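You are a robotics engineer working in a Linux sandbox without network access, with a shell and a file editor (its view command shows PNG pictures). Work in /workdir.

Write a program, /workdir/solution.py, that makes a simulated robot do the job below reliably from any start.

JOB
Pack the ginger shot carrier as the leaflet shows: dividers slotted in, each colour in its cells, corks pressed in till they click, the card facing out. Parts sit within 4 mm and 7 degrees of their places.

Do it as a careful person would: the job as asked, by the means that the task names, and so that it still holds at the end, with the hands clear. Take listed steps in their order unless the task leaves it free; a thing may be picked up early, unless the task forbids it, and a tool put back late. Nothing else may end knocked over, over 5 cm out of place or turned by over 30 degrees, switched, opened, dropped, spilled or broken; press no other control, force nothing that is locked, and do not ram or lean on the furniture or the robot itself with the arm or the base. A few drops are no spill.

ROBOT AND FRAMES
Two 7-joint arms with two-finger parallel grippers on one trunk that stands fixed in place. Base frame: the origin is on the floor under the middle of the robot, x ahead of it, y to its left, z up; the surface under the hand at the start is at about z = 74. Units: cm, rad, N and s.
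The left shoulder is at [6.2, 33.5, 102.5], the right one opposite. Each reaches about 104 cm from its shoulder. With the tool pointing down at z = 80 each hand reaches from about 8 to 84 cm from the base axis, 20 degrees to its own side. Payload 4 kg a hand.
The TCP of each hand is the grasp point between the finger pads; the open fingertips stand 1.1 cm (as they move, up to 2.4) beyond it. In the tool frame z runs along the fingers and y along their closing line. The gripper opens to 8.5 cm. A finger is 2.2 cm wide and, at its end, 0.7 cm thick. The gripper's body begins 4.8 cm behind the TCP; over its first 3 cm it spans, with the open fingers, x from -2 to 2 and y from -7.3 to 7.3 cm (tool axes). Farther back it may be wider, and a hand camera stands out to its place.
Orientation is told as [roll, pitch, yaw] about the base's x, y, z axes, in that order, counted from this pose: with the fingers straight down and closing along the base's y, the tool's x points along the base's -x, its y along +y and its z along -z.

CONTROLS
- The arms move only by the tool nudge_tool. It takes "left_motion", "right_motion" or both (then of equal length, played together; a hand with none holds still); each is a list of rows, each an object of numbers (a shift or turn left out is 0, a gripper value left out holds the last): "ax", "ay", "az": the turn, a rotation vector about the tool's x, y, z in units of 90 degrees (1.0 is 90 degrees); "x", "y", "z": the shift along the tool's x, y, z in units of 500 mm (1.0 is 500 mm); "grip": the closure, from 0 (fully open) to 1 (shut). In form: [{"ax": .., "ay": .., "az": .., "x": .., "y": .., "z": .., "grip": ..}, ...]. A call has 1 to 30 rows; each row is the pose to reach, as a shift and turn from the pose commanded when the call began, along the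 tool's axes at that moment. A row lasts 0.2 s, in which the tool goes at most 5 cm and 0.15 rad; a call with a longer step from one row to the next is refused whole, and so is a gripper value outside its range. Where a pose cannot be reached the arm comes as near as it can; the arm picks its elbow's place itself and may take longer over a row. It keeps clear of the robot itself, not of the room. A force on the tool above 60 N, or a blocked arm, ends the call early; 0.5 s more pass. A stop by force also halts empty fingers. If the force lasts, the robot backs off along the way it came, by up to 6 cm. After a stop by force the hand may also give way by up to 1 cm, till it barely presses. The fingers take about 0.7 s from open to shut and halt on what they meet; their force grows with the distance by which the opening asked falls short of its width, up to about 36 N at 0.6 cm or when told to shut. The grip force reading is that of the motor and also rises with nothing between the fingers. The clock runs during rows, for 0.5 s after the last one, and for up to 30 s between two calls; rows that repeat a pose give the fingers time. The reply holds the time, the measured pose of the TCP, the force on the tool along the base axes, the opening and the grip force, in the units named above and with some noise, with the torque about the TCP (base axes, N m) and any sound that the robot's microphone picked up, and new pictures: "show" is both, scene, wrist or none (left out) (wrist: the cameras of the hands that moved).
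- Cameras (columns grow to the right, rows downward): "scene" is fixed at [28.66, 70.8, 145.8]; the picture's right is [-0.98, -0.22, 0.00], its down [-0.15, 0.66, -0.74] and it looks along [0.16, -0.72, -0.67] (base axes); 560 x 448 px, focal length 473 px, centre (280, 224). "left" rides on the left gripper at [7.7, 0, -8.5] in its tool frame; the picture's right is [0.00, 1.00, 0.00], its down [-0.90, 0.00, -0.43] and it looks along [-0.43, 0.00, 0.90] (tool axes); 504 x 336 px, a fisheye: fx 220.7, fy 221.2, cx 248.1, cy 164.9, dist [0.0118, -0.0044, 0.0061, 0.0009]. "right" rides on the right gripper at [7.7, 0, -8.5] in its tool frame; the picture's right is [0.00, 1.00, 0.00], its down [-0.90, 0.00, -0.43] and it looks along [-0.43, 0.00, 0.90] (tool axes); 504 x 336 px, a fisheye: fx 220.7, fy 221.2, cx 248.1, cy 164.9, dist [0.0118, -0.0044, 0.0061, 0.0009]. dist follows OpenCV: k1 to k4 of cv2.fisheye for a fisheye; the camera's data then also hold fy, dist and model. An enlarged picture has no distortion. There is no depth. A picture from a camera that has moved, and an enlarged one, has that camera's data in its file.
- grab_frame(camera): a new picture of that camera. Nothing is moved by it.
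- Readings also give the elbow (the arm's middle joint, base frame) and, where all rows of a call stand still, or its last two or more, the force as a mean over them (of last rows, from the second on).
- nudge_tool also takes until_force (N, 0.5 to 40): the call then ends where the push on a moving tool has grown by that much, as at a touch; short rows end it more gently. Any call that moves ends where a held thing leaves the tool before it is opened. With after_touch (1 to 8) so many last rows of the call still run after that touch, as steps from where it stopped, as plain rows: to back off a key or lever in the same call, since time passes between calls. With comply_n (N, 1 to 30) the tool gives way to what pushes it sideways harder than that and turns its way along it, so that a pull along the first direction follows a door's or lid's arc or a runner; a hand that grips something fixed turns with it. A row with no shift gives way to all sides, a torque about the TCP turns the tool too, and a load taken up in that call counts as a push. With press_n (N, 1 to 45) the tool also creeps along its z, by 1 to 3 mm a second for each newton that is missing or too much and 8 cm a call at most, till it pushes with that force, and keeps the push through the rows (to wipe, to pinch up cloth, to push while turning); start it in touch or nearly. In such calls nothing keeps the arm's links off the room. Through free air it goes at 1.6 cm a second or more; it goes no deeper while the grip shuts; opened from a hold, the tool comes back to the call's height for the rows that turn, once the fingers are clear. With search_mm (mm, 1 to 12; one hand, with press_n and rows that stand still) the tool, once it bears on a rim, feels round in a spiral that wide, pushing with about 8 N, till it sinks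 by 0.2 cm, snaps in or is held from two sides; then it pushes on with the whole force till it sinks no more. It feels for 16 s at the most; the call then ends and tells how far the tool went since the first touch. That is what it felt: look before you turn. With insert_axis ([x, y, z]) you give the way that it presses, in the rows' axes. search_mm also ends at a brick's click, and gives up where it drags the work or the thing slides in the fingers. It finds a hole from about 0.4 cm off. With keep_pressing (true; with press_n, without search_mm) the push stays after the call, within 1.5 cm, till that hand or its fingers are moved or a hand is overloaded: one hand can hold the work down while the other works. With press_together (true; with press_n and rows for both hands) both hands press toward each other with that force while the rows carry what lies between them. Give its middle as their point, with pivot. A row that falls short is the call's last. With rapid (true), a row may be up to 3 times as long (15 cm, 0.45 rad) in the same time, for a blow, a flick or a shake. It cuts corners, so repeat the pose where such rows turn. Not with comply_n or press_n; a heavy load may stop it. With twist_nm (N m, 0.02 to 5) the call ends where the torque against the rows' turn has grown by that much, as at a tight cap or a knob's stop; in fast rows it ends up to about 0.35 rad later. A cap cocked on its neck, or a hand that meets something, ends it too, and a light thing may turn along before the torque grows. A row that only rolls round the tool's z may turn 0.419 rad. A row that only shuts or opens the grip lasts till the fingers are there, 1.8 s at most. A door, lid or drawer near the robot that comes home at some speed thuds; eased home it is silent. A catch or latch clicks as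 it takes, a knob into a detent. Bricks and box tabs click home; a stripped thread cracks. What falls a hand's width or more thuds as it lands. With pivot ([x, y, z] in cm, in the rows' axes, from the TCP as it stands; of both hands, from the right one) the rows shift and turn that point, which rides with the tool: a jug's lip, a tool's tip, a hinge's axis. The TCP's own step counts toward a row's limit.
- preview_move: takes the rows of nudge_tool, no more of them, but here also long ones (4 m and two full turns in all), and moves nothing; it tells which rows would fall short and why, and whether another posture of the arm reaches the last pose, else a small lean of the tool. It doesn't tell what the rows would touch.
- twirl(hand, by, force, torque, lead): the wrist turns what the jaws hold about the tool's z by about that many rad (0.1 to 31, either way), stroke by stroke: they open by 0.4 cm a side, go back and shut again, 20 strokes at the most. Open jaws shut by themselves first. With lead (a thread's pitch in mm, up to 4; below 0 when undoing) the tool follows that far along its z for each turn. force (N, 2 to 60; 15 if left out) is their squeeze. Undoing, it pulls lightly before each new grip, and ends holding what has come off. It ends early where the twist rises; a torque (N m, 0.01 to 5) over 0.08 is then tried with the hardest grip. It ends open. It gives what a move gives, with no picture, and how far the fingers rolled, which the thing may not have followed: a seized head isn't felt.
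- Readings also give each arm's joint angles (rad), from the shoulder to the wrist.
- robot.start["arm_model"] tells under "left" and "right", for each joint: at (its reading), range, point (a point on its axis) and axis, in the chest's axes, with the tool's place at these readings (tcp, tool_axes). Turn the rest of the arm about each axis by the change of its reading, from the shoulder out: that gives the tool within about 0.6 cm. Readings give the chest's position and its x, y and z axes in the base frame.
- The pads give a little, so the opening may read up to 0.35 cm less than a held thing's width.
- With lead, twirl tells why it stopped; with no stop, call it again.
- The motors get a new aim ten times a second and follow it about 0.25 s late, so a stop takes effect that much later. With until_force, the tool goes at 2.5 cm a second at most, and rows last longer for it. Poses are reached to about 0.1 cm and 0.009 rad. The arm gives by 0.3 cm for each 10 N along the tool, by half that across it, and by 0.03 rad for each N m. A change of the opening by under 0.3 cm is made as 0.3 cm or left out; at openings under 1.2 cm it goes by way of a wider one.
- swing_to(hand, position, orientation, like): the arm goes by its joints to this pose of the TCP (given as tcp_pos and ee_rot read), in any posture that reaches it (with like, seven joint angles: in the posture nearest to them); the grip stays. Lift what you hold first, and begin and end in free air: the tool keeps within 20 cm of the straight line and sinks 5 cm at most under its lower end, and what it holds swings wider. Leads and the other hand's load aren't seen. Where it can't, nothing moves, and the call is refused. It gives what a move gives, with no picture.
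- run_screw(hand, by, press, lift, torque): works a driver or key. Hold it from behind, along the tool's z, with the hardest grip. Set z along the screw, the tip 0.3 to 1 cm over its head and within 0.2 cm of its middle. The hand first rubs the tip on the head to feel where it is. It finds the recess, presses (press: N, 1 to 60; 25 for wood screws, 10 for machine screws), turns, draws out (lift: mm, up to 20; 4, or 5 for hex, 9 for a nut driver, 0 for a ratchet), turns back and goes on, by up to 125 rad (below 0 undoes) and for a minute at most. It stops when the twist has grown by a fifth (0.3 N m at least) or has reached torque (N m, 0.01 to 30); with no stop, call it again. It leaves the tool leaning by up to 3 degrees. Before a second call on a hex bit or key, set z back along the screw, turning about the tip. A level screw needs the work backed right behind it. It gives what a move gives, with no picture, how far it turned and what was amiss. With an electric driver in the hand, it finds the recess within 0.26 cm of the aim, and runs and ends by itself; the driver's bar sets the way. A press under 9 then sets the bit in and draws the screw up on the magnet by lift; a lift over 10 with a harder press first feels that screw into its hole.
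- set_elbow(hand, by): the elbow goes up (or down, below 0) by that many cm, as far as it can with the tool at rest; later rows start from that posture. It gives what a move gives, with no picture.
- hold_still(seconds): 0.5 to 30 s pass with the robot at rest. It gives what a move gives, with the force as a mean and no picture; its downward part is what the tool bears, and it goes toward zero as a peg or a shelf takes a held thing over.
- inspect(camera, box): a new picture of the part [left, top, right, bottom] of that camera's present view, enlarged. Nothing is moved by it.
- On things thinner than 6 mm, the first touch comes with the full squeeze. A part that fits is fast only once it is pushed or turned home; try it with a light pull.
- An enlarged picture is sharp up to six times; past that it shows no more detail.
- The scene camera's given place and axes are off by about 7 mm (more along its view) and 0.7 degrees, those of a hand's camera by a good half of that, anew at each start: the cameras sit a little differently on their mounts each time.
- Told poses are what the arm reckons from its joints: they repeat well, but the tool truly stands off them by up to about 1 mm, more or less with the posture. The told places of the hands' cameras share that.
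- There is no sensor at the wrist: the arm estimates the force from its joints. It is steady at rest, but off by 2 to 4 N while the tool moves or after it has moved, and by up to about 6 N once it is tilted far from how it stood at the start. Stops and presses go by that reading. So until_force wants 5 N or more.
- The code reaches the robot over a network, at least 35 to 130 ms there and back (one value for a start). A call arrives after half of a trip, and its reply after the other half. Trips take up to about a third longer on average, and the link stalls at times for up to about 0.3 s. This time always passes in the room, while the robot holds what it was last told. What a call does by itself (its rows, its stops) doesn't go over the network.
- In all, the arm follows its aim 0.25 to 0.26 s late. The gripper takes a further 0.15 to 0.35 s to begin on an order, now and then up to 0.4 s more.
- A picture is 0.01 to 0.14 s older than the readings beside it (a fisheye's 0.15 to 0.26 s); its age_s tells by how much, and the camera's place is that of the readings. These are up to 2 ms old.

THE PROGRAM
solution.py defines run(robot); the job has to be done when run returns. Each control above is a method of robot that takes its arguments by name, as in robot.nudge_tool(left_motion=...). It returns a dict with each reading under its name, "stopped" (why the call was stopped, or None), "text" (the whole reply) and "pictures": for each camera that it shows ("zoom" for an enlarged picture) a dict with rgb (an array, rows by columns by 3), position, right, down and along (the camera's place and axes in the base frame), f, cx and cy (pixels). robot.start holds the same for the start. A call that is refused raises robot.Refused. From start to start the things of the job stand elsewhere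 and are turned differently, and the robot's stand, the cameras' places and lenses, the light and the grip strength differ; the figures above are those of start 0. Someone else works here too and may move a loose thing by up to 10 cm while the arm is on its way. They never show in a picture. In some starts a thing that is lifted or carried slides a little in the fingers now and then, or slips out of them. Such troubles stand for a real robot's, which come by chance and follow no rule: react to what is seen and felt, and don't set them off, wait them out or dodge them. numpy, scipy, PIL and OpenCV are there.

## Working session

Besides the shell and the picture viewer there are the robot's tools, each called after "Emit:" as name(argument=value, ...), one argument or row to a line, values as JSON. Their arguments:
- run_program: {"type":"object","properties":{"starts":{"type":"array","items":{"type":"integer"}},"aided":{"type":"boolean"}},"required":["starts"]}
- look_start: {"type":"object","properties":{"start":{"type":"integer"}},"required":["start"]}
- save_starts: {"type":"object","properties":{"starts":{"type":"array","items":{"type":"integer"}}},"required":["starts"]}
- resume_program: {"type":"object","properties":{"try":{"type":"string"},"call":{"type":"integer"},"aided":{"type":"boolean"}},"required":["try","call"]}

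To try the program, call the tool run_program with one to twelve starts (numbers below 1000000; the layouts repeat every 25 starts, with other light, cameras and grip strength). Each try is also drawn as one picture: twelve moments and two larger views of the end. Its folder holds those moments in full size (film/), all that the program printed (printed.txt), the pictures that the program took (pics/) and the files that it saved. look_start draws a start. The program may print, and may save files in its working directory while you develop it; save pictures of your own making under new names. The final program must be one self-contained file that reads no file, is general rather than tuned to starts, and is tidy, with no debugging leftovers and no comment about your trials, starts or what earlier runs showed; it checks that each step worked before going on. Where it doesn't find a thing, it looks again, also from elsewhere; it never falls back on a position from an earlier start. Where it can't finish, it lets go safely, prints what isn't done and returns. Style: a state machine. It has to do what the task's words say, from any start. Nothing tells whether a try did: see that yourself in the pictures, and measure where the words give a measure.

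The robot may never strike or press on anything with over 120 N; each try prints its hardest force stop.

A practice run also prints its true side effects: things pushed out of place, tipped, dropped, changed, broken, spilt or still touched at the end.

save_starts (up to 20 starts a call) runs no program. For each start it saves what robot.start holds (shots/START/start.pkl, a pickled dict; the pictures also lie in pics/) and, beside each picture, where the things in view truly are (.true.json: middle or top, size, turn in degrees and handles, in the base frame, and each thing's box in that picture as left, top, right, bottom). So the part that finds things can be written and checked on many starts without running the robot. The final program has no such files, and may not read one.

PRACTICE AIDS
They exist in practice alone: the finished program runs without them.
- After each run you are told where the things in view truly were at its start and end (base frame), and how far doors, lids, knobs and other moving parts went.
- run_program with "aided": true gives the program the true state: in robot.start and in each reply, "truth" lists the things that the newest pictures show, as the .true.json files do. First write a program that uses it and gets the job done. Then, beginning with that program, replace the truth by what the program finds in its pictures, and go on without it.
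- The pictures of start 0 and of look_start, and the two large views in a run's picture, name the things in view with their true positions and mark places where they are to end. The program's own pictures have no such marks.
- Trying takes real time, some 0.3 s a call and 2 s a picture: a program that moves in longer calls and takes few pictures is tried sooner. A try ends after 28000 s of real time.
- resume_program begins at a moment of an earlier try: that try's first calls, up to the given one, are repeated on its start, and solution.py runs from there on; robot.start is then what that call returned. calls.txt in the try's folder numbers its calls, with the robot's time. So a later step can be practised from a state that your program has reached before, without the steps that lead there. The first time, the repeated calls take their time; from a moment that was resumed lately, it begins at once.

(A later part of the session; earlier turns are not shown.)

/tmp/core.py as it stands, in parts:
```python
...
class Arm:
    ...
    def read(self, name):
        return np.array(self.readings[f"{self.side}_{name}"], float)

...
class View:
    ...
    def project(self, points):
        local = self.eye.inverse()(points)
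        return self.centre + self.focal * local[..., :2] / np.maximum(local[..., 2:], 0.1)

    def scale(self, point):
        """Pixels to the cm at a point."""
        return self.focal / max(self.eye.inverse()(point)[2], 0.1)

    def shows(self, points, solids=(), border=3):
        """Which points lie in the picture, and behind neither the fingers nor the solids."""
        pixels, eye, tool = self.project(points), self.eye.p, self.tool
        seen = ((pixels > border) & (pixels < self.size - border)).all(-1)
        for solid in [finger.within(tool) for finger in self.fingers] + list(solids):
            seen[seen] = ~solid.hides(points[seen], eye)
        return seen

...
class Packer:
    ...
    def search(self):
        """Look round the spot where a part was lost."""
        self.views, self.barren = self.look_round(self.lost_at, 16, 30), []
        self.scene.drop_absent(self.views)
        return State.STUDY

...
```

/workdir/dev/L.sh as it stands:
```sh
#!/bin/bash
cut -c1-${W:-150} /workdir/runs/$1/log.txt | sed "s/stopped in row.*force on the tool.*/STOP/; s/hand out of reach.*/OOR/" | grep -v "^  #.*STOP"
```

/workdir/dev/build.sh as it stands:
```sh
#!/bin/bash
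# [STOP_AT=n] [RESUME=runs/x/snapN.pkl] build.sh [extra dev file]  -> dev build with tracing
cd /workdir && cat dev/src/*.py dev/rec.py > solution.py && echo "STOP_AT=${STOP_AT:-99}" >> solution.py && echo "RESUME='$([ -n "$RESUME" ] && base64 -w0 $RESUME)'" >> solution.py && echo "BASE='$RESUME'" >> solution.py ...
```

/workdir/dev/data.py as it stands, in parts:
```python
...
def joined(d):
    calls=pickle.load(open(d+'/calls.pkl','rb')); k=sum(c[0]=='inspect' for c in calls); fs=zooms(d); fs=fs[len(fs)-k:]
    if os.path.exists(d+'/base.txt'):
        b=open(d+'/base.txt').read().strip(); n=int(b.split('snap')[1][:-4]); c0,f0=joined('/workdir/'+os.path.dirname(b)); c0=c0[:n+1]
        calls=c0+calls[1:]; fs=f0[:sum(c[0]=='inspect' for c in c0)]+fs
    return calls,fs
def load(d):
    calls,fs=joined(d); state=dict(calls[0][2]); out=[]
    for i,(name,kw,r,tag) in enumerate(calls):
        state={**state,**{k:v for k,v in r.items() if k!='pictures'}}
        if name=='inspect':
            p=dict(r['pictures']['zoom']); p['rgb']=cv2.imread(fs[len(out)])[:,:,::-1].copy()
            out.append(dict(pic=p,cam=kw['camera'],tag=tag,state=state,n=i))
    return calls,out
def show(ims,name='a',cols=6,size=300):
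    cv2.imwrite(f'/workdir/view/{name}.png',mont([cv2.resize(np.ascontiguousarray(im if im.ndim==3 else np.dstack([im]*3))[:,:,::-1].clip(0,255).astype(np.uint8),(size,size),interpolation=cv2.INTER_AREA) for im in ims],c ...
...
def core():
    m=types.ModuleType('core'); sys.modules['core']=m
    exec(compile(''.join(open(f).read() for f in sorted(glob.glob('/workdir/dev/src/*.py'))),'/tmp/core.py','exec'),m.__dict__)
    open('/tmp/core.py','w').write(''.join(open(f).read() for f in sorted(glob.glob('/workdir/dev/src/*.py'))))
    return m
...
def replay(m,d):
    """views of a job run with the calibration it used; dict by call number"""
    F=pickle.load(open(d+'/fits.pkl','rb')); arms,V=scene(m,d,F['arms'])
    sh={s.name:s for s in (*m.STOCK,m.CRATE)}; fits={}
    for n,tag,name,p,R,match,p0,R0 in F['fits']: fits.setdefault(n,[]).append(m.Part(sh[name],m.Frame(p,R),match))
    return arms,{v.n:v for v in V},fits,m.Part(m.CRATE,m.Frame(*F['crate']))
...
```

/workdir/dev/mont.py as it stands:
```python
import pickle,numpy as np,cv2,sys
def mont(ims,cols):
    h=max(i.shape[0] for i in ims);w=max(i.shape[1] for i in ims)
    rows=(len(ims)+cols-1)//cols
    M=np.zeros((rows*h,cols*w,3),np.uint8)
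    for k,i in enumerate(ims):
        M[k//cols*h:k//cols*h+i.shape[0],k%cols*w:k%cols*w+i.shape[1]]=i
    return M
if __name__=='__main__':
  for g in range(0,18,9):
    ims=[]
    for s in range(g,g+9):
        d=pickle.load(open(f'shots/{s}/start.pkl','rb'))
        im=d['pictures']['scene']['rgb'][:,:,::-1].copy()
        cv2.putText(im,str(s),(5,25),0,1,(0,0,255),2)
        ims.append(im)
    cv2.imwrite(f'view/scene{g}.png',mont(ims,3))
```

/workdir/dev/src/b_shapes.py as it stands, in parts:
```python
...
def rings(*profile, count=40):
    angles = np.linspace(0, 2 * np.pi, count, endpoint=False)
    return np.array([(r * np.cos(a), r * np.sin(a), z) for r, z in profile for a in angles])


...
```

```bash
cd /workdir/dev && cat > /tmp/t.py <<'E'
from data import *
for r in ('032_start2','032_start17','032_start7','032_start11'):
    calls=pickle.load(open('/workdir/runs/'+r+'/calls.pkl','rb'))
    last={}
    for c in calls:
        t=c[2].get('truth')
        if t:
            for x in (t['things'] if isinstance(t,dict) else t):
                if 'divider' in x['name']: last[(x['name'],tuple(np.round(x['centre'],0)))]=x
    print(r)
    for k,x in list(last.items())[-3:]: print('  ',x['name'],x['centre'],x['yaw'],x['tilt'])
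m=core(); ims=[]
for r,ns in (('032_start2',range(125,133)),('032_start17',range(143,150)),('032_start7',range(263,274))):
    arms,V,fits,crate=replay(m,'/workdir/runs/'+r)
    ims+=[V[n].rgb for n in ns if n in V][-3:]
show(ims,'a',3,400)
E
./P /tmp/t.py; W=200 ./L.sh 032_start11 | grep "^==\|DROP" | tail -32
```

```text
032_start2
   short divider [43.0, 3.5, 84.3] 0.0 0
   short divider [43.0, 3.5, 82.8] 0.0 0
   short divider [43.0, 3.5, 78.7] 0.0 0
032_start17
   short divider [48.0, 3.4, 84.3] 0.0 1
   short divider [48.0, 3.4, 82.9] 0.0 1
   short divider [48.0, 3.4, 78.7] 0.0 0
032_start7
   handle divider [62.0, 32.0, 91.5] -90.0 0
   handle divider [48.1, 29.5, 81.7] 90.0 115
   handle divider [48.5, 28.9, 81.8] 76.0 114
032_start11
   short divider [42.9, -1.4, 84.3] 180.0 0
   short divider [42.9, -1.5, 82.9] 180.0 0
   short divider [43.0, -1.5, 78.7] 180.0 0
== find_crate->SURVEY #37 t53 cpu1.5 [43.01  0.97 75.19] 0.0016 m0.73 off[-0.01  0.04 -0.26]
== survey->STUDY #68 t76 cpu1.7 
== study->STUDY #77 t98 cpu11.9 [ 64.16 -33.5   75.8 ]
== study->CHOOSE #77 t98 cpu0.0 sh(48,20|0.54) sh(48,34|0.62) ha(57,27|0.61) ca(58,1|0.61) tu(28,-9|0.60) tu(29,-18|0.58) gi(27,28|0.74) gi(27,7|0.64) be(30,-26|0.62) be(40,21|0.55) co(50,-36|0.95) co
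== choose->GRASP #77 t98 cpu0.1 [0] left shor[47.96 19.87 78.29] T0.0 m0.54 grasp[47.96 21.37 81.63 -0.    0.    1.57] o2.1 packs=True goal[43.02 -1.58 75.79] T0.00 yaw3.14
== grasp->CARRY #84 t111 cpu0.1 
DROP
== search->STUDY #94 t122 cpu0.2 
== study->STUDY #100 t130 cpu2.4 [37.74  9.94 80.27]
== study->SURVEY #100 t130 cpu1.2 sh(48,34|0.65) ha(57,27|0.61) ca(58,1|0.64) tu(28,-9|0.60) tu(29,-18|0.58) gi(27,28|0.74) gi(27,7|0.64) be(30,-26|0.62) be(40,21|0.51) co(50,-36|0.95) co(52,-22|0.95)
== survey->STUDY #131 t155 cpu1.2 
== study->SURVEY #131 t155 cpu1.7 sh(48,34|0.63) ha(57,27|0.62) ca(58,1|0.64) tu(28,-9|0.62) tu(29,-18|0.64) gi(27,28|0.67) gi(27,7|0.69) be(30,-26|0.62) be(40,21|0.60) co(50,-36|0.92) co(52,-22|0.94)
== survey->STUDY #156 t178 cpu1.0 
== study->SURVEY #156 t178 cpu1.2 sh(48,34|0.66) ha(57,27|0.64) ca(58,1|0.65) tu(28,-9|0.62) tu(29,-18|0.64) gi(27,28|0.67) gi(27,7|0.69) be(30,-26|0.54) be(40,21|0.61) co(50,-36|0.76) co(52,-22|0.90)
== survey->STUDY #187 t204 cpu1.2 
== study->CHOOSE #187 t204 cpu1.5 sh(48,34|0.64) ha(57,27|0.56) ca(58,1|0.62) tu(28,-9|0.63) tu(29,-18|0.59) gi(27,28|0.67) gi(27,7|0.72) be(30,-26|0.61) be(41,21|0.49) co(50,-36|0.96) co(52,-22|0.91)
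== choose->GRASP #187 t204 cpu0.1 [0] left shor[48.02 34.04 78.28] T0.0 m0.64 grasp[48.02 35.54 81.62 -0.   -0.    1.57] o2.1 packs=True goal[43.02 -1.58 75.79] T0.00 yaw0.00
== grasp->CARRY #194 t217 cpu0.1 
== carry->INSERT #196 t223 cpu0.0 
== insert->CHECK #220 t249 cpu0.5 
== check->CHOOSE #226 t257 cpu0.1 
== choose->SURVEY #228 t264 cpu0.0 
== survey->STUDY #259 t286 cpu1.1 
== study->CHOOSE #259 t286 cpu1.6 ha(57,27|0.60) ca(58,1|0.61) tu(28,-9|0.52) tu(29,-18|0.57) gi(27,28|0.66) gi(27,7|0.65) be(30,-26|0.61) be(40,21|0.59) co(50,-36|0.92) co(52,-22|0.94) co(43,-35|0.95
== choose->SURVEY #260 t290 cpu0.0 
== survey->STUDY #285 t309 cpu0.9 
== study->CHOOSE #285 t309 cpu1.2 ha(57,27|0.66) ca(58,1|0.66) tu(28,-9|0.52) tu(29,-18|0.57) gi(27,28|0.66) gi(27,7|0.65) be(30,-26|0.58) be(40,21|0.62) co(50,-36|0.92) co(52,-22|0.89) co(43,-35|0.91
== choose->FINISH #286 t313 cpu0.0 
== finish->DONE #286 t313 cpu0.0 
```

View /workdir/view/a.png

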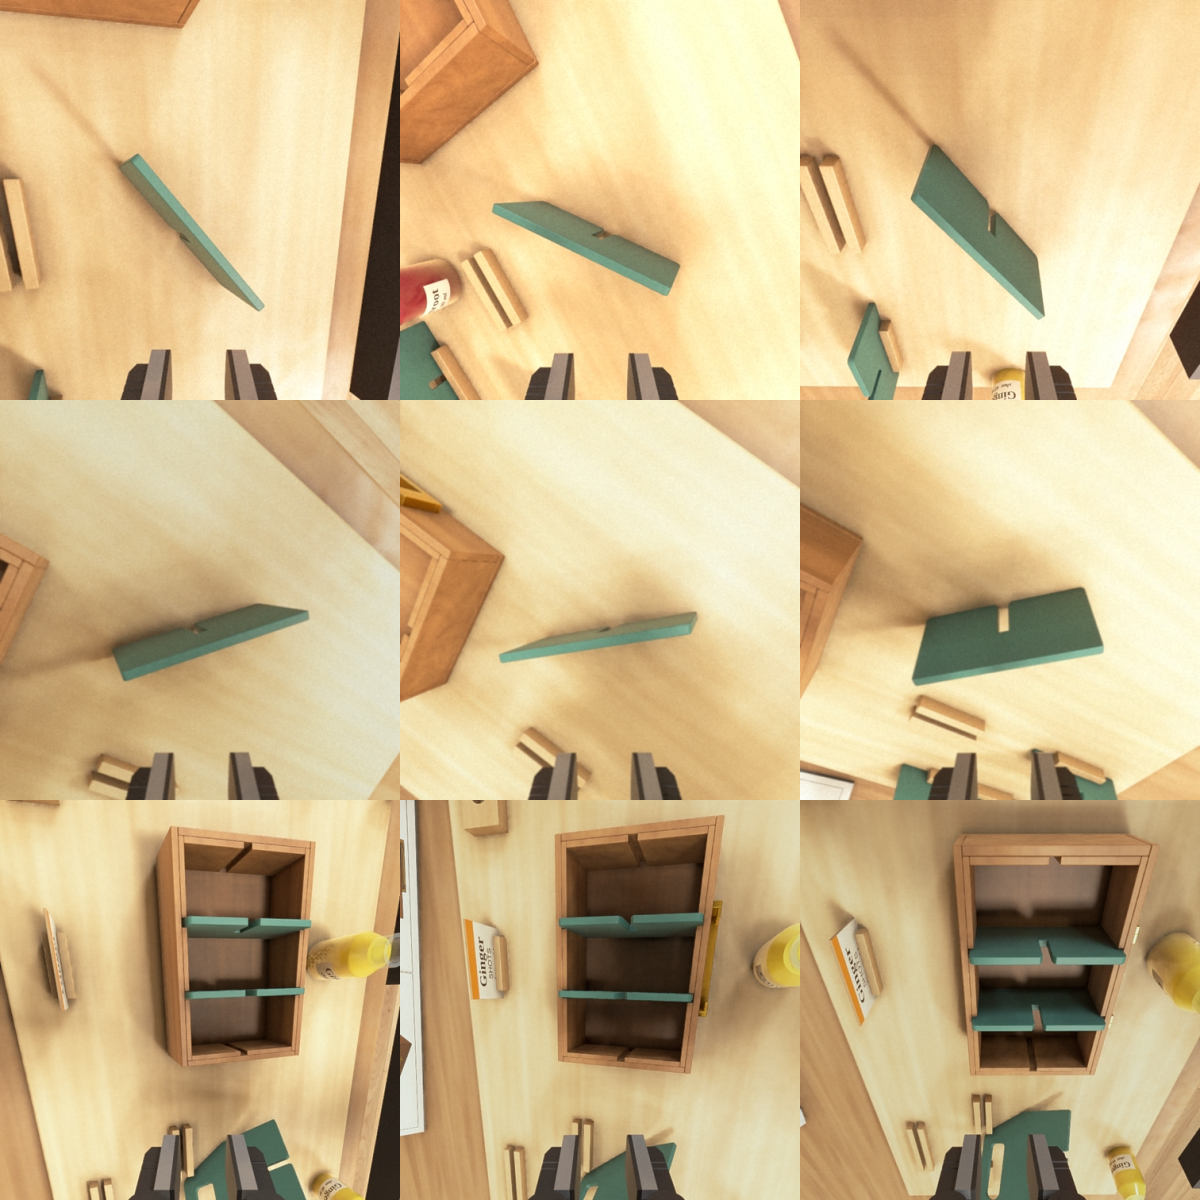

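```bash
cd /workdir/dev && cat slips.py; ./P slips.py 02 030 031 2>&1 | cut -c1-220; ls ../runs | tr '\n' ' '
```

```text
"""slips.py runs : what each slip did"""
import sys,glob,pickle,re,numpy as np
np.set_printoptions(precision=1,suppress=True,linewidth=200)
for pat in sys.argv[1:]:
 for d in sorted(glob.glob('/workdir/runs/'+pat+'*')):
  try: C=pickle.load(open(d+'/calls.pkl','rb'))
  except Exception: continue
  for i,(name,kw,r,tag) in enumerate(C):
    if 'held thing left' in r.get('text','') and tag in('carry','hand_over','insert','set_down'):
        h='left' if 'left_motion' in kw else 'right'
        j=max(k for k in range(i) if C[k][3]=='grasp' and C[k][0]=='nudge_tool'); g=C[j][2]; p0=np.array(g[h+'_tcp_pos'])
        th=lambda r:(r['truth']['things'] if isinstance(r['truth'],dict) else r['truth'])
        s=''
        if 'truth' in r:
            T0=th(C[j-2][2]); t0=min(T0,key=lambda t:np.linalg.norm((np.array(t['centre'])-p0)[:2]))
            seen=[]
            for k in range(i+1,min(i+12,len(C))):
                if C[k][0]=='inspect' and C[k][3] in('search','study'): seen+=[t for t in th(C[k][2]) if t['name']==t0['name']]
            before=[t for k in range(i) if C[k][0]=='inspect' for t in th(C[k][2]) if t['name']==t0['name'] and np.linalg.norm(np.array(t['centre'])-t0['centre'])>.5]
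            seen=[t for t in seen if not any(np.linalg.norm(np.array(t['centre'])-b['centre'])<.3 for b in before)]
            s=f"{t0['name'][:8]} from{np.array(t0['centre'])} -> "+(f"{np.array(seen[-1]['centre'])-t0['centre']} T{seen[-1]['tilt']}" if seen else '?')
        print(d[14:],f"#{i} call{i-j} row{re.search(r'row ([0-9]+)',r['text'])[1]}/{len(kw[h+'_motion'])} moved{np.array(r[h+'_tcp_pos'])-p0} pitch{g[h+'_ee_rot'][1]:.1f}",'thud' if 'thud' in r['text'] else '',s)
021_start10 #135 call1 row5/6 moved[-0.   0.   7.9] pitch-0.0  short di from[58.  34.  78.1] -> [0. 0. 0.] T0
021_start23 #158 call2 row1/2 moved[ 0.   0.  10.6] pitch-0.0  handle d from[62.  32.  81.2] -> [-6.3  0.1 -4.6] T90
021_start8 #93 call1 row6/6 moved[-0.   0.  10.3] pitch-0.0  short di from[48.  20.  78.1] -> [0. 0. 0.] T0
023_start23 #8 call2 row1/2 moved[-0.   0.  11.6] pitch0.0  handle d from[62.  32.  81.2] -> [-2.1 -0.2  0.4] T21
030_start0 #131 call1 row5/6 moved[0.  0.1 7.9] pitch-0.0  short di from[48.  34.  78.1] -> [0.3 0.5 0. ] T7
030_start0 #283 call1 row4/9 moved[-0.  -0.   6.4] pitch-0.3  beetroot from[27.5 22.3 79.6] -> [ 0.1 -0.2  0. ] T0
030_start0 #528 call2 row11/21 moved[-1.2 10.4 14.2] pitch0.0 thud cork sto from[ 44.  -34.9  76.3] -> [-1.2  8.9  0. ] T0
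030_start6 #440 call2 row3/21 moved[ 0.5  2.7 14.2] pitch-0.0 thud cork sto from[ 36.7 -18.9  76.3] -> [0.3 0.9 0. ] T0
030_start8 #194 call1 row6/9 moved[ 0.  -0.   9.5] pitch0.0  ginger s from[27.9  5.4 79.6] -> [-0.1  0.2  0. ] T0
031_start10 #586 call1 row2/2 moved[-0.   0.1  3.3] pitch-0.0  label ca from[67.5  1.  77.6] -> [ 0.  -0.1  0. ] T0
031_start13 #92 call1 row5/6 moved[ 0.  -0.1  7. ] pitch-0.0  short di from[58.  15.  78.1] -> [0.  0.3 0. ] T0
031_start13 #300 call1 row8/8 moved[ 0.  -0.1 14.3] pitch0.0  cork sto from[ 54.1 -22.8  76.3] -> [0.1 0.  0. ] T0
031_start13 #335 call1 row6/9 moved[ 0.  -0.   9.5] pitch-0.0  cork sto from[ 56.4 -28.3  76.3] -> [-1.6 -1.6  0.1] T90
031_start14 #212 call1 row6/8 moved[0.1 0.  9. ] pitch-0.0  turmeric from[ 57.3 -24.5  79.6] -> [0.1 0.  0. ] T0
031_start15 #256 call1 row7/7 moved[ 0.  -0.  12.1] pitch0.0  turmeric from[ 34.3 -34.7  79.6] -> [ 0.3 -0.6  0. ] T0
031_start20 #86 call2 row4/16 moved[-1.9 -6.8 10.2] pitch0.0  short di from[48.  20.  78.1] -> [-4.4 -3.8 -2.9] T90
031_start23 #86 call2 row5/16 moved[-2.1 -7.8 10.1] pitch-0.0  short di from[53.  25.  78.1] -> [ 3.2 -3.3 -2. ] T104
031_start23 #251 call1 row8/8 moved[-0.  -0.  12.6] pitch-0.3  ginger s from[ 31.4 -30.8  79.6] -> [ -925.1     1.4 -6076.9] T54
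031_start24 #312 call2 row6/21 moved[-1.6  7.  16.2] pitch-0.0 thud cork sto from[ 47.6 -33.6  76.3] -> [-1.2  5.   0. ] T0
002_start1 004_start7 005_start0 006_start0 007_start0 008_start0 009_start0 010_start0 011_start1 011_start11 011_start12 011_start14 011_start17 011_start2 011_start3 011_start8 012_start12 013_start12 014_start0 014_start16 014_start19 014_start5 015_start17 015_start3 016_start12 016_start17 017_start12 017_start16 017_start20 017_start24 018_start12 018_start20 019_start16 019_start22 019_start4 020_start4 021_start1 021_start10 021_start18 021_start23 021_start5 021_start6 021_start8 021_start9 022_start23 023_start23 024_start23 025_start13 025_start7 026_start13 027_start13 028_start13 029_start7 030_start0 030_start2 030_start3 030_start6 030_start7 030_start8 031_start10 031_start11 031_start12 031_start13 031_start14 031_start15 031_start17 031_start19 031_start20 031_start21 031_start23 031_start24 032_start11 032_start13 032_start17 032_start2 032_start20 032_start7 
```

```bash
cd /workdir && dev/build.sh
```

```text
2028 solution.py
```

Emit:
run_program(
  starts=[23,101,104,105,109,112,116,118],
  aided=true,
)

```text
start 23: the program ran to its end; ended at 482 s after 357 calls; force stops 0; side effects: none; picture: runs/033_start23/film.png
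truly, at the start (base frame, cm): short divider middle [53.0, 39.0, 78.1], turned -90.0 degrees; short divider middle [53.0, 25.0, 78.1], turned -90.0 degrees; handle divider middle [62.0, 32.0, 81.2], turned -90.0 degrees; ginger shot bottle middle [31.4, -30.8, 79.6], turned 162.0 degrees; ginger shot bottle middle [37.2, 29.5, 79.6], turned 21.0 degrees; turmeric shot bottle middle [38.1, -33.7, 79.6], turned -18.0 degrees; turmeric shot bottle middle [30.2, 11.9, 79.6], turned 88.0 degrees; beetroot shot bottle middle [36.6, 3.3, 79.6], turned 6.0 degrees; beetroot shot bottle middle [51.1, -33.2, 79.6], turned -42.0 degrees; label card middle [62.5, 6.0, 77.6], turned -90.0 degrees; cork stopper middle [37.9, -8.4, 76.3], turned -161.0 degrees; cork stopper middle [65.6, -26.7, 76.4], turned 134.0 degrees; cork stopper middle [47.6, -15.4, 76.3], turned -123.0 degrees; cork stopper middle [34.1, -23.6, 76.3], turned 99.0 degrees; cork stopper middle [54.3, -22.2, 76.3], turned 109.0 degrees; cork stopper middle [73.0, -34.0, 75.3], turned -91.0 degrees
truly, at the end (base frame, cm): short divider middle [48.1, 8.5, 78.7], turned 180.0 degrees; short divider middle [48.1, 3.4, 78.7], turned 0.0 degrees; handle divider middle [48.1, 5.8, 82.2], turned 90.0 degrees; ginger shot bottle middle [31.4, -30.8, 79.6], turned 162.0 degrees; ginger shot bottle middle [37.2, 29.5, 79.6], turned 22.0 degrees; turmeric shot bottle middle [38.1, -33.7, 79.6], turned -18.0 degrees; turmeric shot bottle middle [30.2, 11.9, 79.6], turned 88.0 degrees; beetroot shot bottle middle [36.6, 3.3, 79.6], turned 7.0 degrees; beetroot shot bottle middle [51.1, -33.2, 79.6], turned -42.0 degrees; label card middle [62.5, 6.0, 77.6], turned -90.0 degrees; cork stopper middle [37.9, -8.4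, 76.3], turned -161.0 degrees; cork stopper middle [65.6, -26.7, 76.4], turned 134.0 degrees; cork stopper middle [47.6, -15.4, 76.3], turned -123.0 degrees; cork stopper middle [34.1, -23.6, 76.3], turned 99.0 degrees; cork stopper middle [54.3, -22.2, 76.3], turned 109.0 degrees; cork stopper middle [73.0, -34.0, 75.3], turned -91.0 degrees
The handle divider slipped out of the fingers.
Not done: handle divider, ginger bottle, ginger bottle, turmeric bottle, turmeric bottle, beetroot bottle, beetroot bottle, cork, cork, cork, cork, cork, cork, card

start 101: the program ran to its end; ended at 771 s after 480 calls; force stops 0; side effects: none; picture: runs/033_start101/film.png
truly, at the start (base frame, cm): short divider middle [53.0, 29.0, 78.1], turned -90.0 degrees; short divider middle [53.0, 15.0, 78.1], turned -90.0 degrees; handle divider middle [62.0, 22.0, 81.2], turned -90.0 degrees; ginger shot bottle middle [37.1, -17.5, 79.6], turned 45.0 degrees; ginger shot bottle middle [57.9, 11.1, 79.6], turned 112.0 degrees; turmeric shot bottle middle [53.6, -50.1, 75.9], turned -176.0 degrees; turmeric shot bottle middle [35.5, -26.3, 79.6], turned -109.0 degrees; beetroot shot bottle middle [39.9, 16.8, 79.6], turned -143.0 degrees; beetroot shot bottle middle [33.7, -37.9, 79.6], turned -164.0 degrees; label card middle [62.5, -4.0, 77.6], turned -90.0 degrees; cork stopper middle [37.3, -2.4, 76.3], turned 157.0 degrees; cork stopper middle [53.2, -26.5, 76.3], turned 5.0 degrees; cork stopper middle [42.8, -24.1, 76.3], turned 127.0 degrees; cork stopper middle [38.5, -44.0, 76.3], turned 134.0 degrees; cork stopper middle [44.8, -32.9, 76.3], turned -141.0 degrees; cork stopper middle [51.6, -37.4, 76.3], turned 73.0 degrees
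truly, at the end (base frame, cm): short divider middle [48.1, -1.3, 78.7], turned -180.0 degrees; short divider middle [48.0, -6.4, 78.7], turned 0.0 degrees; handle divider middle [48.0, -3.8, 81.8], turned -90.0 degrees; ginger shot bottle middle [50.6, 1.3, 80.2], turned -45.0 degrees; ginger shot bottle middle [45.5, 1.3, 80.2], turned 22.0 degrees; turmeric shot bottle middle [45.6, -3.8, 80.2], turned 105.0 degrees; turmeric shot bottle middle [50.5, -3.9, 80.2], turned 161.0 degrees; beetroot shot bottle middle [50.6, -8.9, 80.2], turned -53.0 degrees; beetroot shot bottle middle [45.6, -8.9, 80.2], turned -73.0 degrees; label card middle [42.1, -3.9, 79.6], turned -90.0 degrees; cork stopper middle [50.6, 1.3, 84.9], turned -23.0 degrees; cork stopper middle [50.5, -3.9, 84.9], turned -177.0 degrees; cork stopper middle [45.5, 1.3, 84.9], turned -52.0 degrees; cork stopper middle [45.6, -8.9, 84.9], turned -47.0 degrees; cork stopper middle [45.6, -3.8, 84.9], turned 40.0 degrees; cork stopper middle [50.6, -8.9, 84.9], turned -104.0 degrees
The carrier is packed.

start 104: the program ran to its end; ended at 761 s after 477 calls; force stops 0; side effects: none; picture: runs/033_start104/film.png
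truly, at the start (base frame, cm): short divider middle [53.0, 39.0, 78.1], turned -90.0 degrees; short divider middle [53.0, 25.0, 78.1], turned -90.0 degrees; handle divider middle [62.0, 32.0, 81.2], turned -90.0 degrees; ginger shot bottle middle [37.5, 17.7, 79.6], turned 53.0 degrees; ginger shot bottle middle [72.8, 40.3, 75.9], turned -88.0 degrees; turmeric shot bottle middle [48.1, -19.3, 79.6], turned 133.0 degrees; turmeric shot bottle middle [54.3, -34.3, 79.6], turned -166.0 degrees; beetroot shot bottle middle [48.5, 26.9, 79.6], turned 115.0 degrees; beetroot shot bottle middle [39.9, -27.8, 79.6], turned 178.0 degrees; label card middle [62.5, 6.0, 77.6], turned -90.0 degrees; cork stopper middle [38.0, 0.9, 76.3], turned -168.0 degrees; cork stopper middle [58.3, -19.4, 76.3], turned 175.0 degrees; cork stopper middle [50.2, -24.9, 76.3], turned 6.0 degrees; cork stopper middle [56.5, -12.7, 76.3], turned -55.0 degrees; cork stopper middle [40.9, -9.0, 76.3], turned 138.0 degrees; cork stopper middle [68.0, -20.7, 75.3], turned 87.0 degrees
truly, at the end (base frame, cm): short divider middle [48.1, 8.6, 78.7], turned 180.0 degrees; short divider middle [48.1, 3.5, 78.7], turned 0.0 degrees; handle divider middle [48.1, 6.1, 81.8], turned -90.0 degrees; ginger shot bottle middle [50.5, 11.2, 80.2], turned -128.0 degrees; ginger shot bottle middle [45.7, 11.1, 80.2], turned 171.0 degrees; turmeric shot bottle middle [50.6, 6.1, 80.2], turned 43.0 degrees; turmeric shot bottle middle [45.6, 6.1, 80.2], turned 14.0 degrees; beetroot shot bottle middle [50.5, 0.9, 80.2], turned -155.0 degrees; beetroot shot bottle middle [45.6, 1.0, 80.2], turned -92.0 degrees; label card middle [42.2, 6.1, 79.6], turned -90.0 degrees; cork stopper middle [50.5, 11.2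, 84.9], turned 12.0 degrees; cork stopper middle [45.6, 6.1, 84.9], turned -3.0 degrees; cork stopper middle [50.5, 0.9, 84.9], turned -175.0 degrees; cork stopper middle [50.6, 6.1, 84.9], turned 126.0 degrees; cork stopper middle [45.7, 11.1, 84.9], turned -42.0 degrees; cork stopper middle [45.6, 1.0, 84.9], turned -94.0 degrees
The carrier is packed.

start 105: the program ran to its end; ended at 1091 s after 654 calls; force stops 0; side effects: none; picture: runs/033_start105/film.png
truly, at the start (base frame, cm): short divider middle [53.0, 29.0, 78.1], turned -90.0 degrees; short divider middle [53.0, 15.0, 78.1], turned -90.0 degrees; handle divider middle [62.0, 22.0, 81.2], turned -90.0 degrees; ginger shot bottle middle [56.8, -25.6, 79.6], turned 45.0 degrees; ginger shot bottle middle [42.9, 23.6, 79.6], turned -33.0 degrees; turmeric shot bottle middle [37.5, -50.1, 75.9], turned -8.0 degrees; turmeric shot bottle middle [48.4, -24.1, 79.6], turned 14.0 degrees; beetroot shot bottle middle [30.2, 9.9, 79.6], turned 7.0 degrees; beetroot shot bottle middle [45.9, -37.3, 79.6], turned 91.0 degrees; label card middle [62.5, -4.0, 77.6], turned -90.0 degrees; cork stopper middle [61.0, 10.0, 76.3], turned 14.0 degrees; cork stopper middle [50.6, -30.5, 76.3], turned -59.0 degrees; cork stopper middle [37.8, -12.0, 76.3], turned -64.0 degrees; cork stopper middle [61.6, -50.1, 75.3], turned -3.0 degrees; cork stopper middle [39.6, -25.5, 76.3], turned 72.0 degrees; cork stopper middle [68.8, -23.9, 75.4], turned -69.0 degrees
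truly, at the end (base frame, cm): short divider middle [48.2, -1.4, 78.7], turned 0.0 degrees; short divider middle [48.2, -6.5, 78.7], turned 0.0 degrees; handle divider middle [48.1, -3.9, 81.8], turned -90.0 degrees; ginger shot bottle middle [50.6, 1.2, 80.2], turned -45.0 degrees; ginger shot bottle middle [45.7, 1.1, 80.2], turned -123.0 degrees; turmeric shot bottle middle [45.8, -3.8, 80.2], turned -90.0 degrees; turmeric shot bottle middle [50.7, -4.0, 80.2], turned -76.0 degrees; beetroot shot bottle middle [50.7, -9.0, 80.2], turned -173.0 degrees; beetroot shot bottle middle [45.7, -9.1, 80.2], turned -178.0 degrees; label card middle [42.2, -3.9, 79.6], turned -90.0 degrees; cork stopper middle [45.7, 1.1, 84.9], turned -77.0 degrees; cork stopper middle [45.8, -3.8, 84.9], turned 122.0 degrees; cork stopper middle [50.6, 1.2, 84.9], turned 116.0 degrees; cork stopper middle [50.7, -9.0, 84.9], turned -6.0 degrees; cork stopper middle [50.7, -4.0, 84.9], turned -19.0 degrees; cork stopper middle [45.7, -9.1, 84.9], turned 92.0 degrees
The carrier is packed.

start 109: the program ran to its end; ended at 766 s after 500 calls; force stops 0; side effects: none; picture: runs/033_start109/film.png
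truly, at the start (base frame, cm): short divider middle [53.0, 34.0, 78.1], turned -90.0 degrees; short divider middle [53.0, 20.0, 78.1], turned -90.0 degrees; handle divider middle [62.0, 27.0, 81.2], turned -90.0 degrees; ginger shot bottle middle [35.6, 12.4, 79.6], turned -20.0 degrees; ginger shot bottle middle [34.9, 5.6, 79.6], turned -97.0 degrees; turmeric shot bottle middle [36.4, -4.1, 79.6], turned 125.0 degrees; turmeric shot bottle middle [31.9, -20.4, 79.6], turned 49.0 degrees; beetroot shot bottle middle [37.4, 28.5, 79.6], turned -157.0 degrees; beetroot shot bottle middle [66.2, -46.4, 75.9], turned -179.0 degrees; label card middle [62.5, 1.0, 77.6], turned -90.0 degrees; cork stopper middle [51.0, -28.5, 76.3], turned -135.0 degrees; cork stopper middle [33.1, -30.1, 76.3], turned -74.0 degrees; cork stopper middle [68.0, -33.3, 75.3], turned -49.0 degrees; cork stopper middle [54.9, -39.8, 76.3], turned -77.0 degrees; cork stopper middle [44.0, -28.0, 76.3], turned 100.0 degrees; cork stopper middle [56.9, -25.6, 76.3], turned 135.0 degrees
truly, at the end (base frame, cm): short divider middle [48.1, 3.6, 78.7], turned -180.0 degrees; short divider middle [48.1, -1.5, 78.7], turned 0.0 degrees; handle divider middle [48.1, 1.1, 81.8], turned -90.0 degrees; ginger shot bottle middle [45.6, 6.3, 80.2], turned 161.0 degrees; ginger shot bottle middle [50.7, 6.2, 80.2], turned 83.0 degrees; turmeric shot bottle middle [50.6, 1.1, 80.2], turned -55.0 degrees; turmeric shot bottle middle [45.7, 1.1, 80.2], turned 138.0 degrees; beetroot shot bottle middle [50.6, -3.9, 80.2], turned -67.0 degrees; beetroot shot bottle middle [45.7, -4.0, 80.2], turned -9.0 degrees; label card middle [42.2, 1.2, 79.6], turned -90.0 degrees; cork stopper middle [50.6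, 1.1, 84.9], turned 47.0 degrees; cork stopper middle [45.7, 1.1, 84.9], turned 104.0 degrees; cork stopper middle [50.6, -3.9, 84.9], turned 131.0 degrees; cork stopper middle [45.7, -4.0, 84.9], turned 102.0 degrees; cork stopper middle [45.6, 6.3, 84.9], turned -79.0 degrees; cork stopper middle [50.7, 6.2, 84.9], turned -45.0 degrees
The carrier is packed.

start 112: the program ran to its end; ended at 712 s after 444 calls; force stops 0; side effects: none; picture: runs/033_start112/film.png
truly, at the start (base frame, cm): short divider middle [53.0, 29.0, 78.1], turned -90.0 degrees; short divider middle [53.0, 15.0, 78.1], turned -90.0 degrees; handle divider middle [62.0, 22.0, 81.2], turned -90.0 degrees; ginger shot bottle middle [56.2, -27.6, 79.6], turned 6.0 degrees; ginger shot bottle middle [48.9, 20.0, 79.6], turned -156.0 degrees; turmeric shot bottle middle [49.5, -29.9, 79.6], turned -105.0 degrees; turmeric shot bottle middle [30.8, -17.2, 79.6], turned 128.0 degrees; beetroot shot bottle middle [46.0, 26.2, 79.6], turned -15.0 degrees; beetroot shot bottle middle [41.7, -32.1, 79.6], turned 171.0 degrees; label card middle [62.5, -4.0, 77.6], turned -90.0 degrees; cork stopper middle [35.5, -8.1, 76.3], turned -60.0 degrees; cork stopper middle [37.2, -17.0, 76.3], turned -157.0 degrees; cork stopper middle [30.4, -23.6, 76.3], turned 0.0 degrees; cork stopper middle [33.9, -36.8, 76.3], turned 117.0 degrees; cork stopper middle [66.2, -34.6, 76.3], turned 128.0 degrees; cork stopper middle [48.8, -44.0, 76.3], turned -114.0 degrees
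truly, at the end (base frame, cm): short divider middle [48.0, -1.4, 78.7], turned 180.0 degrees; short divider middle [48.1, -6.4, 78.7], turned 0.0 degrees; handle divider middle [48.1, -3.8, 81.8], turned -90.0 degrees; ginger shot bottle middle [45.7, 1.2, 80.2], turned 96.0 degrees; ginger shot bottle middle [50.6, 1.3, 80.2], turned 24.0 degrees; turmeric shot bottle middle [45.5, -3.9, 80.2], turned 75.0 degrees; turmeric shot bottle middle [50.7, -3.9, 80.2], turned -52.0 degrees; beetroot shot bottle middle [45.6, -9.0, 80.2], turned -105.0 degrees; beetroot shot bottle middle [50.6, -9.0, 80.2], turned 6.0 degrees; label card middle [42.1, -3.9, 79.6], turned -90.0 degrees; cork stopper middle [50.6, 1.3, 84.9], turned -133.0 degrees; cork stopper middle [45.7, 1.2, 84.9], turned 24.0 degrees; cork stopper middle [50.7, -3.9, 84.9], turned -180.0 degrees; cork stopper middle [50.6, -9.0, 84.9], turned -51.0 degrees; cork stopper middle [45.5, -3.9, 84.9], turned -52.0 degrees; cork stopper middle [45.6, -9.0, 84.9], turned 66.0 degrees
The carrier is packed.

start 116: the program ran to its end; ended at 870 s after 545 calls; force stops 0; side effects: none; picture: runs/033_start116/film.png
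truly, at the start (base frame, cm): short divider middle [48.0, 29.0, 78.1], turned -90.0 degrees; short divider middle [48.0, 15.0, 78.1], turned -90.0 degrees; handle divider middle [57.0, 22.0, 81.2], turned -90.0 degrees; ginger shot bottle middle [48.0, -25.9, 79.6], turned 132.0 degrees; ginger shot bottle middle [61.3, 17.5, 79.6], turned -155.0 degrees; turmeric shot bottle middle [34.2, -42.8, 79.6], turned 12.0 degrees; turmeric shot bottle middle [27.7, -23.1, 79.6], turned -141.0 degrees; beetroot shot bottle middle [32.7, 20.1, 79.6], turned -73.0 degrees; beetroot shot bottle middle [44.6, -39.6, 79.6], turned 143.0 degrees; label card middle [57.5, -4.0, 77.6], turned -90.0 degrees; cork stopper middle [39.4, 11.5, 76.3], turned 40.0 degrees; cork stopper middle [33.8, -3.3, 76.3], turned 12.0 degrees; cork stopper middle [26.8, -16.1, 76.3], turned -57.0 degrees; cork stopper middle [35.5, -19.5, 76.3], turned 110.0 degrees; cork stopper middle [39.9, -27.4, 76.3], turned -106.0 degrees; cork stopper middle [67.9, -35.0, 75.3], turned 68.0 degrees
truly, at the end (base frame, cm): short divider middle [43.1, -1.4, 78.7], turned 0.0 degrees; short divider middle [43.1, -6.5, 78.7], turned 0.0 degrees; handle divider middle [43.1, -4.0, 81.8], turned -90.0 degrees; ginger shot bottle middle [45.5, 1.1, 80.2], turned 42.0 degrees; ginger shot bottle middle [40.7, 1.3, 80.2], turned 115.0 degrees; turmeric shot bottle middle [40.6, -3.9, 80.2], turned -168.0 degrees; turmeric shot bottle middle [45.5, -3.9, 80.2], turned 129.0 degrees; beetroot shot bottle middle [45.7, -9.0, 80.2], turned 17.0 degrees; beetroot shot bottle middle [40.6, -9.0, 80.2], turned -127.0 degrees; label card middle [37.1, -3.9, 79.6], turned -90.0 degrees; cork stopper middle [40.7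, 1.3, 84.9], turned -51.0 degrees; cork stopper middle [45.5, 1.1, 84.9], turned -168.0 degrees; cork stopper middle [40.6, -9.0, 84.9], turned 123.0 degrees; cork stopper middle [45.5, -3.9, 84.9], turned 20.0 degrees; cork stopper middle [40.6, -3.9, 84.9], turned 75.0 degrees; cork stopper middle [45.7, -9.0, 84.9], turned 3.0 degrees
The short divider slipped out of the fingers.
The cork slipped out of the fingers.
The carrier is packed.

start 118: the program ran to its end; ended at 806 s after 511 calls; force stops 0; side effects: none; picture: runs/033_start118/film.png
truly, at the start (base frame, cm): short divider middle [58.0, 34.0, 78.1], turned -90.0 degrees; short divider middle [58.0, 20.0, 78.1], turned -90.0 degrees; handle divider middle [67.0, 27.0, 81.2], turned -90.0 degrees; ginger shot bottle middle [42.1, -9.0, 79.6], turned 75.0 degrees; ginger shot bottle middle [46.2, 29.5, 79.6], turned -70.0 degrees; turmeric shot bottle middle [56.7, -39.0, 79.6], turned 162.0 degrees; turmeric shot bottle middle [61.9, -30.8, 79.6], turned -172.0 degrees; beetroot shot bottle middle [62.9, 40.5, 79.6], turned 134.0 degrees; beetroot shot bottle middle [65.0, -46.3, 75.9], turned 0.0 degrees; label card middle [67.5, 1.0, 77.6], turned -90.0 degrees; cork stopper middle [42.1, -33.0, 76.3], turned 128.0 degrees; cork stopper middle [67.5, -17.3, 76.7], turned 90.0 degrees; cork stopper middle [71.7, -17.6, 76.3], turned 90.0 degrees; cork stopper middle [50.1, -29.3, 76.3], turned 176.0 degrees; cork stopper middle [48.6, -21.6, 76.3], turned -68.0 degrees; cork stopper middle [60.5, -22.9, 76.3], turned 62.0 degrees
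truly, at the end (base frame, cm): short divider middle [53.2, 3.6, 78.7], turned -180.0 degrees; short divider middle [53.1, -1.5, 78.7], turned 0.0 degrees; handle divider middle [53.1, 1.0, 81.8], turned -90.0 degrees; ginger shot bottle middle [55.6, 6.3, 80.2], turned -15.0 degrees; ginger shot bottle middle [50.5, 6.1, 80.2], turned -160.0 degrees; turmeric shot bottle middle [50.7, 1.2, 80.2], turned -18.0 degrees; turmeric shot bottle middle [55.8, 1.1, 80.2], turned 98.0 degrees; beetroot shot bottle middle [55.7, -3.8, 80.2], turned -136.0 degrees; beetroot shot bottle middle [50.6, -4.0, 80.2], turned 147.0 degrees; label card middle [47.1, 1.0, 79.6], turned -90.0 degrees; cork stopper middle [50.6, -4.0, 84.9], turned -51.0 degrees; cork stopper middle [50.5, 6.1, 84.9], turned -88.0 degrees; cork stopper middle [50.7, 1.2, 84.9], turned -88.0 degrees; cork stopper middle [55.7, -3.8, 84.9], turned -3.0 degrees; cork stopper middle [55.6, 6.3, 84.9], turned 116.0 degrees; cork stopper middle [55.8, 1.1, 84.9], turned -118.0 degrees
The carrier is packed.
```

```bash
cd /workdir/dev && ./P res.py 033 && ./P slips.py 033 | cut -c1-200
```

```text
033_start101 t771 study2 set2 search0 The carrier is packed. :: 
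033_start104 t761 study2 set2 search0 The carrier is packed. :: 
033_start105 t1091 study5 set6 search0 The carrier is packed. :: cpu32.9:study retry[15]x3#645
033_start109 t766 study4 set2 search1 The carrier is packed. :: set_down>SEARCH[8]#307
033_start112 t712 study1 set0 search0 The carrier is packed. :: 
033_start116 t870 study5 set4 search2 The short divider slipped out of the fingers.|The cork slipped out of the fingers.|The carrier is packed. :: 
033_start118 t806 study2 set2 search0 The carrier is packed. :: 
033_start23 t482 study8 set0 search2 le divider, ginger bottle, ginger bottle, turmeric bottle, turmeric bottle, beetroot bottle, beetroot bottle, cork, cork, cork, cork, cork, cork, card :: #174 t241.5 ['heard: thud', 'stopped in row 6 (left hand): t check>SEARCH[2]#259 study>SURVEY[2]#265 study>SURVEY[2]#297 study>SURVEY[2]#325
033_start116 #115 call1 row5/6 moved[ 0.  -0.   7.8] pitch0.0  short di from[48.  29.  78.1] -> [0.2 0.6 0. ] T5
033_start116 #377 call1 row6/7 moved[5.1 2.2 3.2] pitch-0.3  cork sto from[ 26.8 -16.1  76.3] -> [3.9 1.3 0.1] T90
033_start23 #174 call2 row6/13 moved[ -9.2 -16.9  10.2] pitch0.0 thud handle d from[62.  32.  81.2] -> [ -7.8 -12.5  -2.1] T66
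```

```bash
cd /workdir/dev && W=170 ./L.sh 033_start23 | awk '/#174 t/{f=1} f' | head -62
```

```text
  #174 t241.5 ['heard: thud', 'stopped in row 6 (left hand): the held thing left the tool; the commanded pose is now the measured one']
   move#174 to[47.99  4.45 95.58  0.    0.    1.57] at[52.89 13.66 97.78  0.    0.    1.57] q[ 0.41  0.52  0.04  1.38 -0.02  1.24  1.2 ] stopped in row 6 (left hand): the
== search->STUDY #181 t248 cpu0.2 
== study->STUDY #187 t256 cpu3.0 [54.19 19.49 79.07]
== study->CHOOSE #187 t256 cpu0.0 ca(62,6|0.53) tu(30,12|0.69) gi(37,29|0.46) tu(38,-34|0.60) gi(31,-31|0.70) be(37,3|0.61) be(51,-33|0.60) co(54,-22|0.91) co(38,-9|0.86)
== choose->GRASP #187 t256 cpu0.1 [2] left hand[54.23 19.47 79.1 ] T65.9 m0.51 grasp[50.48 17.15 83.27  0.42  0.    1.78] o2.5 packs=False HAND-OVER
   fit#189 hand[54.26 19.4  79.1 ] T65.9 m0.36 |err[ 0.06 -0.1  -0.  ] T66 d[ 0.03 -0.07 -0.  ] rot[0.   0.01 2.37]
   fit#191 hand[54.38 19.37 79.1 ] T65.9 m0.45 |err[ 0.18 -0.13 -0.  ] T66 d[ 0.12 -0.03 -0.  ] rot[-0.   -0.    0.61]
   grip#193 0.00 -> 1.39 f34.2
== grasp->HAND_OVER #193 t266 cpu0.1 
   fit#197 hand[43.5  -5.67 93.03] T2.1 m0.45 |err[0.3  0.03 0.03] T1 d[-0.02 -0.11 -0.  ] rot[-0.02  0.1  -3.8 ]
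   fit#199 hand[43.32 -5.81 93.03] T2.1 m0.39 |err[ 0.12 -0.11  0.03] T1 d[-0.18 -0.14 -0.  ] rot[0.02 0.   1.55]
   fit#201 hand[43.43 -5.75 93.03] T2.1 m0.68 |err[ 0.23 -0.05  0.03] T1 d[0.12 0.06 0.  ] rot[0.01 0.01 1.63]
   grip#203 0.00 -> 0.53 f31.6
   grip#204 2.55 -> 2.59 f0.1
== hand_over->CARRY #206 t294 cpu0.3 
== carry->INSERT #208 t303 cpu0.1 
   fit#209 hand[48.04  5.85 89.02] T0.9 m0.78 |err[0.04 0.15 0.02] T2 d[-0.    0.01 -0.08] rot[-1.07 -0.17  0.06]
   fit#209 crat[47.99  5.88 77.73] T0.0 m0.66 d[ 0.01 -0.01  0.05] rot[ 0.   -0.   -0.15]
   fit#222 hand[48.02  5.81 88.3 ] T0.3 m0.78 |err[ 0.02  0.11 -0.1 ] T3 d[-0.   -0.03 -0.17] rot[-0.45 -0.25  0.09]
   fit#222 crat[47.98  5.89 77.73] T0.0 m0.65 d[-0.    0.    0.05] rot[ 0.    0.   -0.01]
   fit#235 hand[47.99  5.86 88.29] T0.4 m0.78 |err[-0.01  0.06 -0.01] T2 d[ 0.   -0.01 -0.15] rot[-0.68 -0.27  0.08]
   fit#235 crat[48.    5.86 77.74] T0.0 m0.68 d[ 0.02 -0.02  0.06] rot[0.   0.   0.12]
   move#239 e[ 0.05 -0.08  0.    0.    0.    0.  ] F[2.4 1.2 0.8] M[-0.19  0.31  0.09] o0.48 None
   fit#240 hand[48.05  5.85 86.14] T0.6 m0.81 |err[0.05 0.15 0.34] T2 d[ 0.01 -0.01  0.21] rot[-1.08 -0.38  0.03]
   move#242 e[ 0.07  0.08  0.56 -0.1  -0.3   0.  ] F[1.8 0.6 8.3] M[-0.1   0.36  0.14] o0.48 None
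   move#243 e[0.05 0.   1.3  0.3  0.3  0.  ] F[0.6 1.5 1.4] M[0.01 0.3  0.08] o0.48 STOP
   grip#244 1.40 -> 1.39 f0.2
== insert->CHECK #245 t353 cpu0.8 
   fit#248 hand[48.09  5.7  82.12] T1.3 m0.63 |err[-0.01 -0.1  -0.08] T2 d[-0.06 -0.16  0.41] rot[ 2.23  0.35 -0.12]
   fit#255 hand[48.06  5.67 82.19] T1.8 m0.65 |err[-0.04 -0.13 -0.01] T2 d[-0.09 -0.19  0.48] rot[ 3.21  0.16 -0.03]
== check->SEARCH #259 t383 cpu0.8 
== search->STUDY #265 t390 cpu0.3 
== study->SURVEY #265 t390 cpu2.2 ca(62,6|0.66) tu(30,12|0.69) gi(37,29|0.46) tu(38,-34|0.60) gi(31,-31|0.70) be(37,3|0.68) be(51,-33|0.60) co(54,-22|0.91) co(38,-9|0.86)
== survey->STUDY #297 t421 cpu1.2 
== study->SURVEY #297 t421 cpu3.6 ca(62,6|0.60) tu(30,12|0.70) gi(37,29|0.53) tu(38,-34|0.61) gi(31,-31|0.68) be(37,3|0.63) be(51,-33|0.55) co(54,-22|0.90) co(38,-8|0.87)
== survey->STUDY #325 t449 cpu1.1 
== study->SURVEY #325 t449 cpu1.8 ca(62,6|0.63) tu(30,12|0.70) gi(37,29|0.63) tu(38,-34|0.61) gi(31,-31|0.68) be(37,3|0.70) be(51,-33|0.65) co(54,-22|0.84) co(38,-9|0.79)
== survey->STUDY #356 t477 cpu1.0 
== study->CHOOSE #356 t477 cpu1.7 ca(62,6|0.66) tu(30,12|0.59) gi(37,29|0.46) tu(38,-34|0.61) gi(31,-31|0.68) be(37,3|0.55) be(51,-33|0.62) co(54,-22|0.93) co(38,-9|0.83)
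== choose->FINISH #357 t482 cpu0.0 
== finish->DONE #357 t482 cpu0.0 
```

```bash
cd /workdir/dev && cat > /tmp/t.py <<'E'
from data import *
m=core(); ims=[]
for r,lo,hi,c in (('032_start7',273,392,(48.5,28.9,81.8)),('032_start11',84,187,(39.9,11.5,78.8))):
    arms,V,fits,crate=replay(m,'/workdir/runs/'+r); c=np.array(c)
    vs=[v for n,v in V.items() if lo<n<=hi and v.shows(c+m.rings((5,0),count=4)).all()]
    vs=sorted(vs,key=lambda v:-v.scale(c))[:8:2]
    for v in vs:
        u=v.project(c); k=int(13*v.scale(c)); ims.append(cv2.getRectSubPix(v.rgb,(2*k,2*k),tuple(map(float,u))))
show(ims,'a',4,300)
E
./P /tmp/t.py; grep -h "fit#" ../runs/03[013]*/log.txt >/dev/null; cat > /tmp/t2.py <<'E'
import glob,re,numpy as np
D={}
for f in glob.glob('/workdir/runs/03[013]*/log.txt'):
    L=open(f).read().splitlines()
    for a,b in zip(L,L[1:]):
        if b.startswith('== check->CHOOSE') and 'fit#' in a:
            k=a.split()[1][:4]; d=np.array(re.search(r' d\[([^\]]*)\]',a)[1].split(),float); T=float(re.search(r' T([\d.]+)',a)[1]); mm=float(re.search(r' m([\d.]+)',a)[1])
            D.setdefault(k,[]).append([*np.abs(d),T,mm])
np.set_printoptions(precision=2,suppress=True)
for k,v in D.items(): v=np.array(v); print(k,len(v),'max',v.max(0),'p90',np.percentile(v,90,axis=0),'minmatch',v[:,4].min())
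E
./P /tmp/t2.py
```

```text
shor 51 max [0.19 0.09 0.12 0.7  0.72] p90 [0.1  0.05 0.1  0.5  0.71] minmatch 0.56
hand 24 max [0.09 0.12 0.13 0.6  0.7 ] p90 [0.06 0.08 0.08 0.5  0.69] minmatch 0.54
ging 47 max [0.08 0.06 0.14 0.5  0.84] p90 [0.05 0.04 0.12 0.4  0.82] minmatch 0.74
turm 46 max [0.09 0.08 0.15 0.6  0.85] p90 [0.04 0.05 0.12 0.5  0.85] minmatch 0.74
beet 46 max [0.12 0.1  0.14 0.8  0.84] p90 [0.06 0.04 0.12 0.6  0.83] minmatch 0.67
cork 138 max [0.11 0.13 0.11 0.5  0.89] p90 [0.07 0.09 0.09 0.4  0.86] minmatch 0.74
card 23 max [0.32 0.14 0.19 2.1  0.87] p90 [0.1  0.11 0.1  0.5  0.86] minmatch 0.59
```

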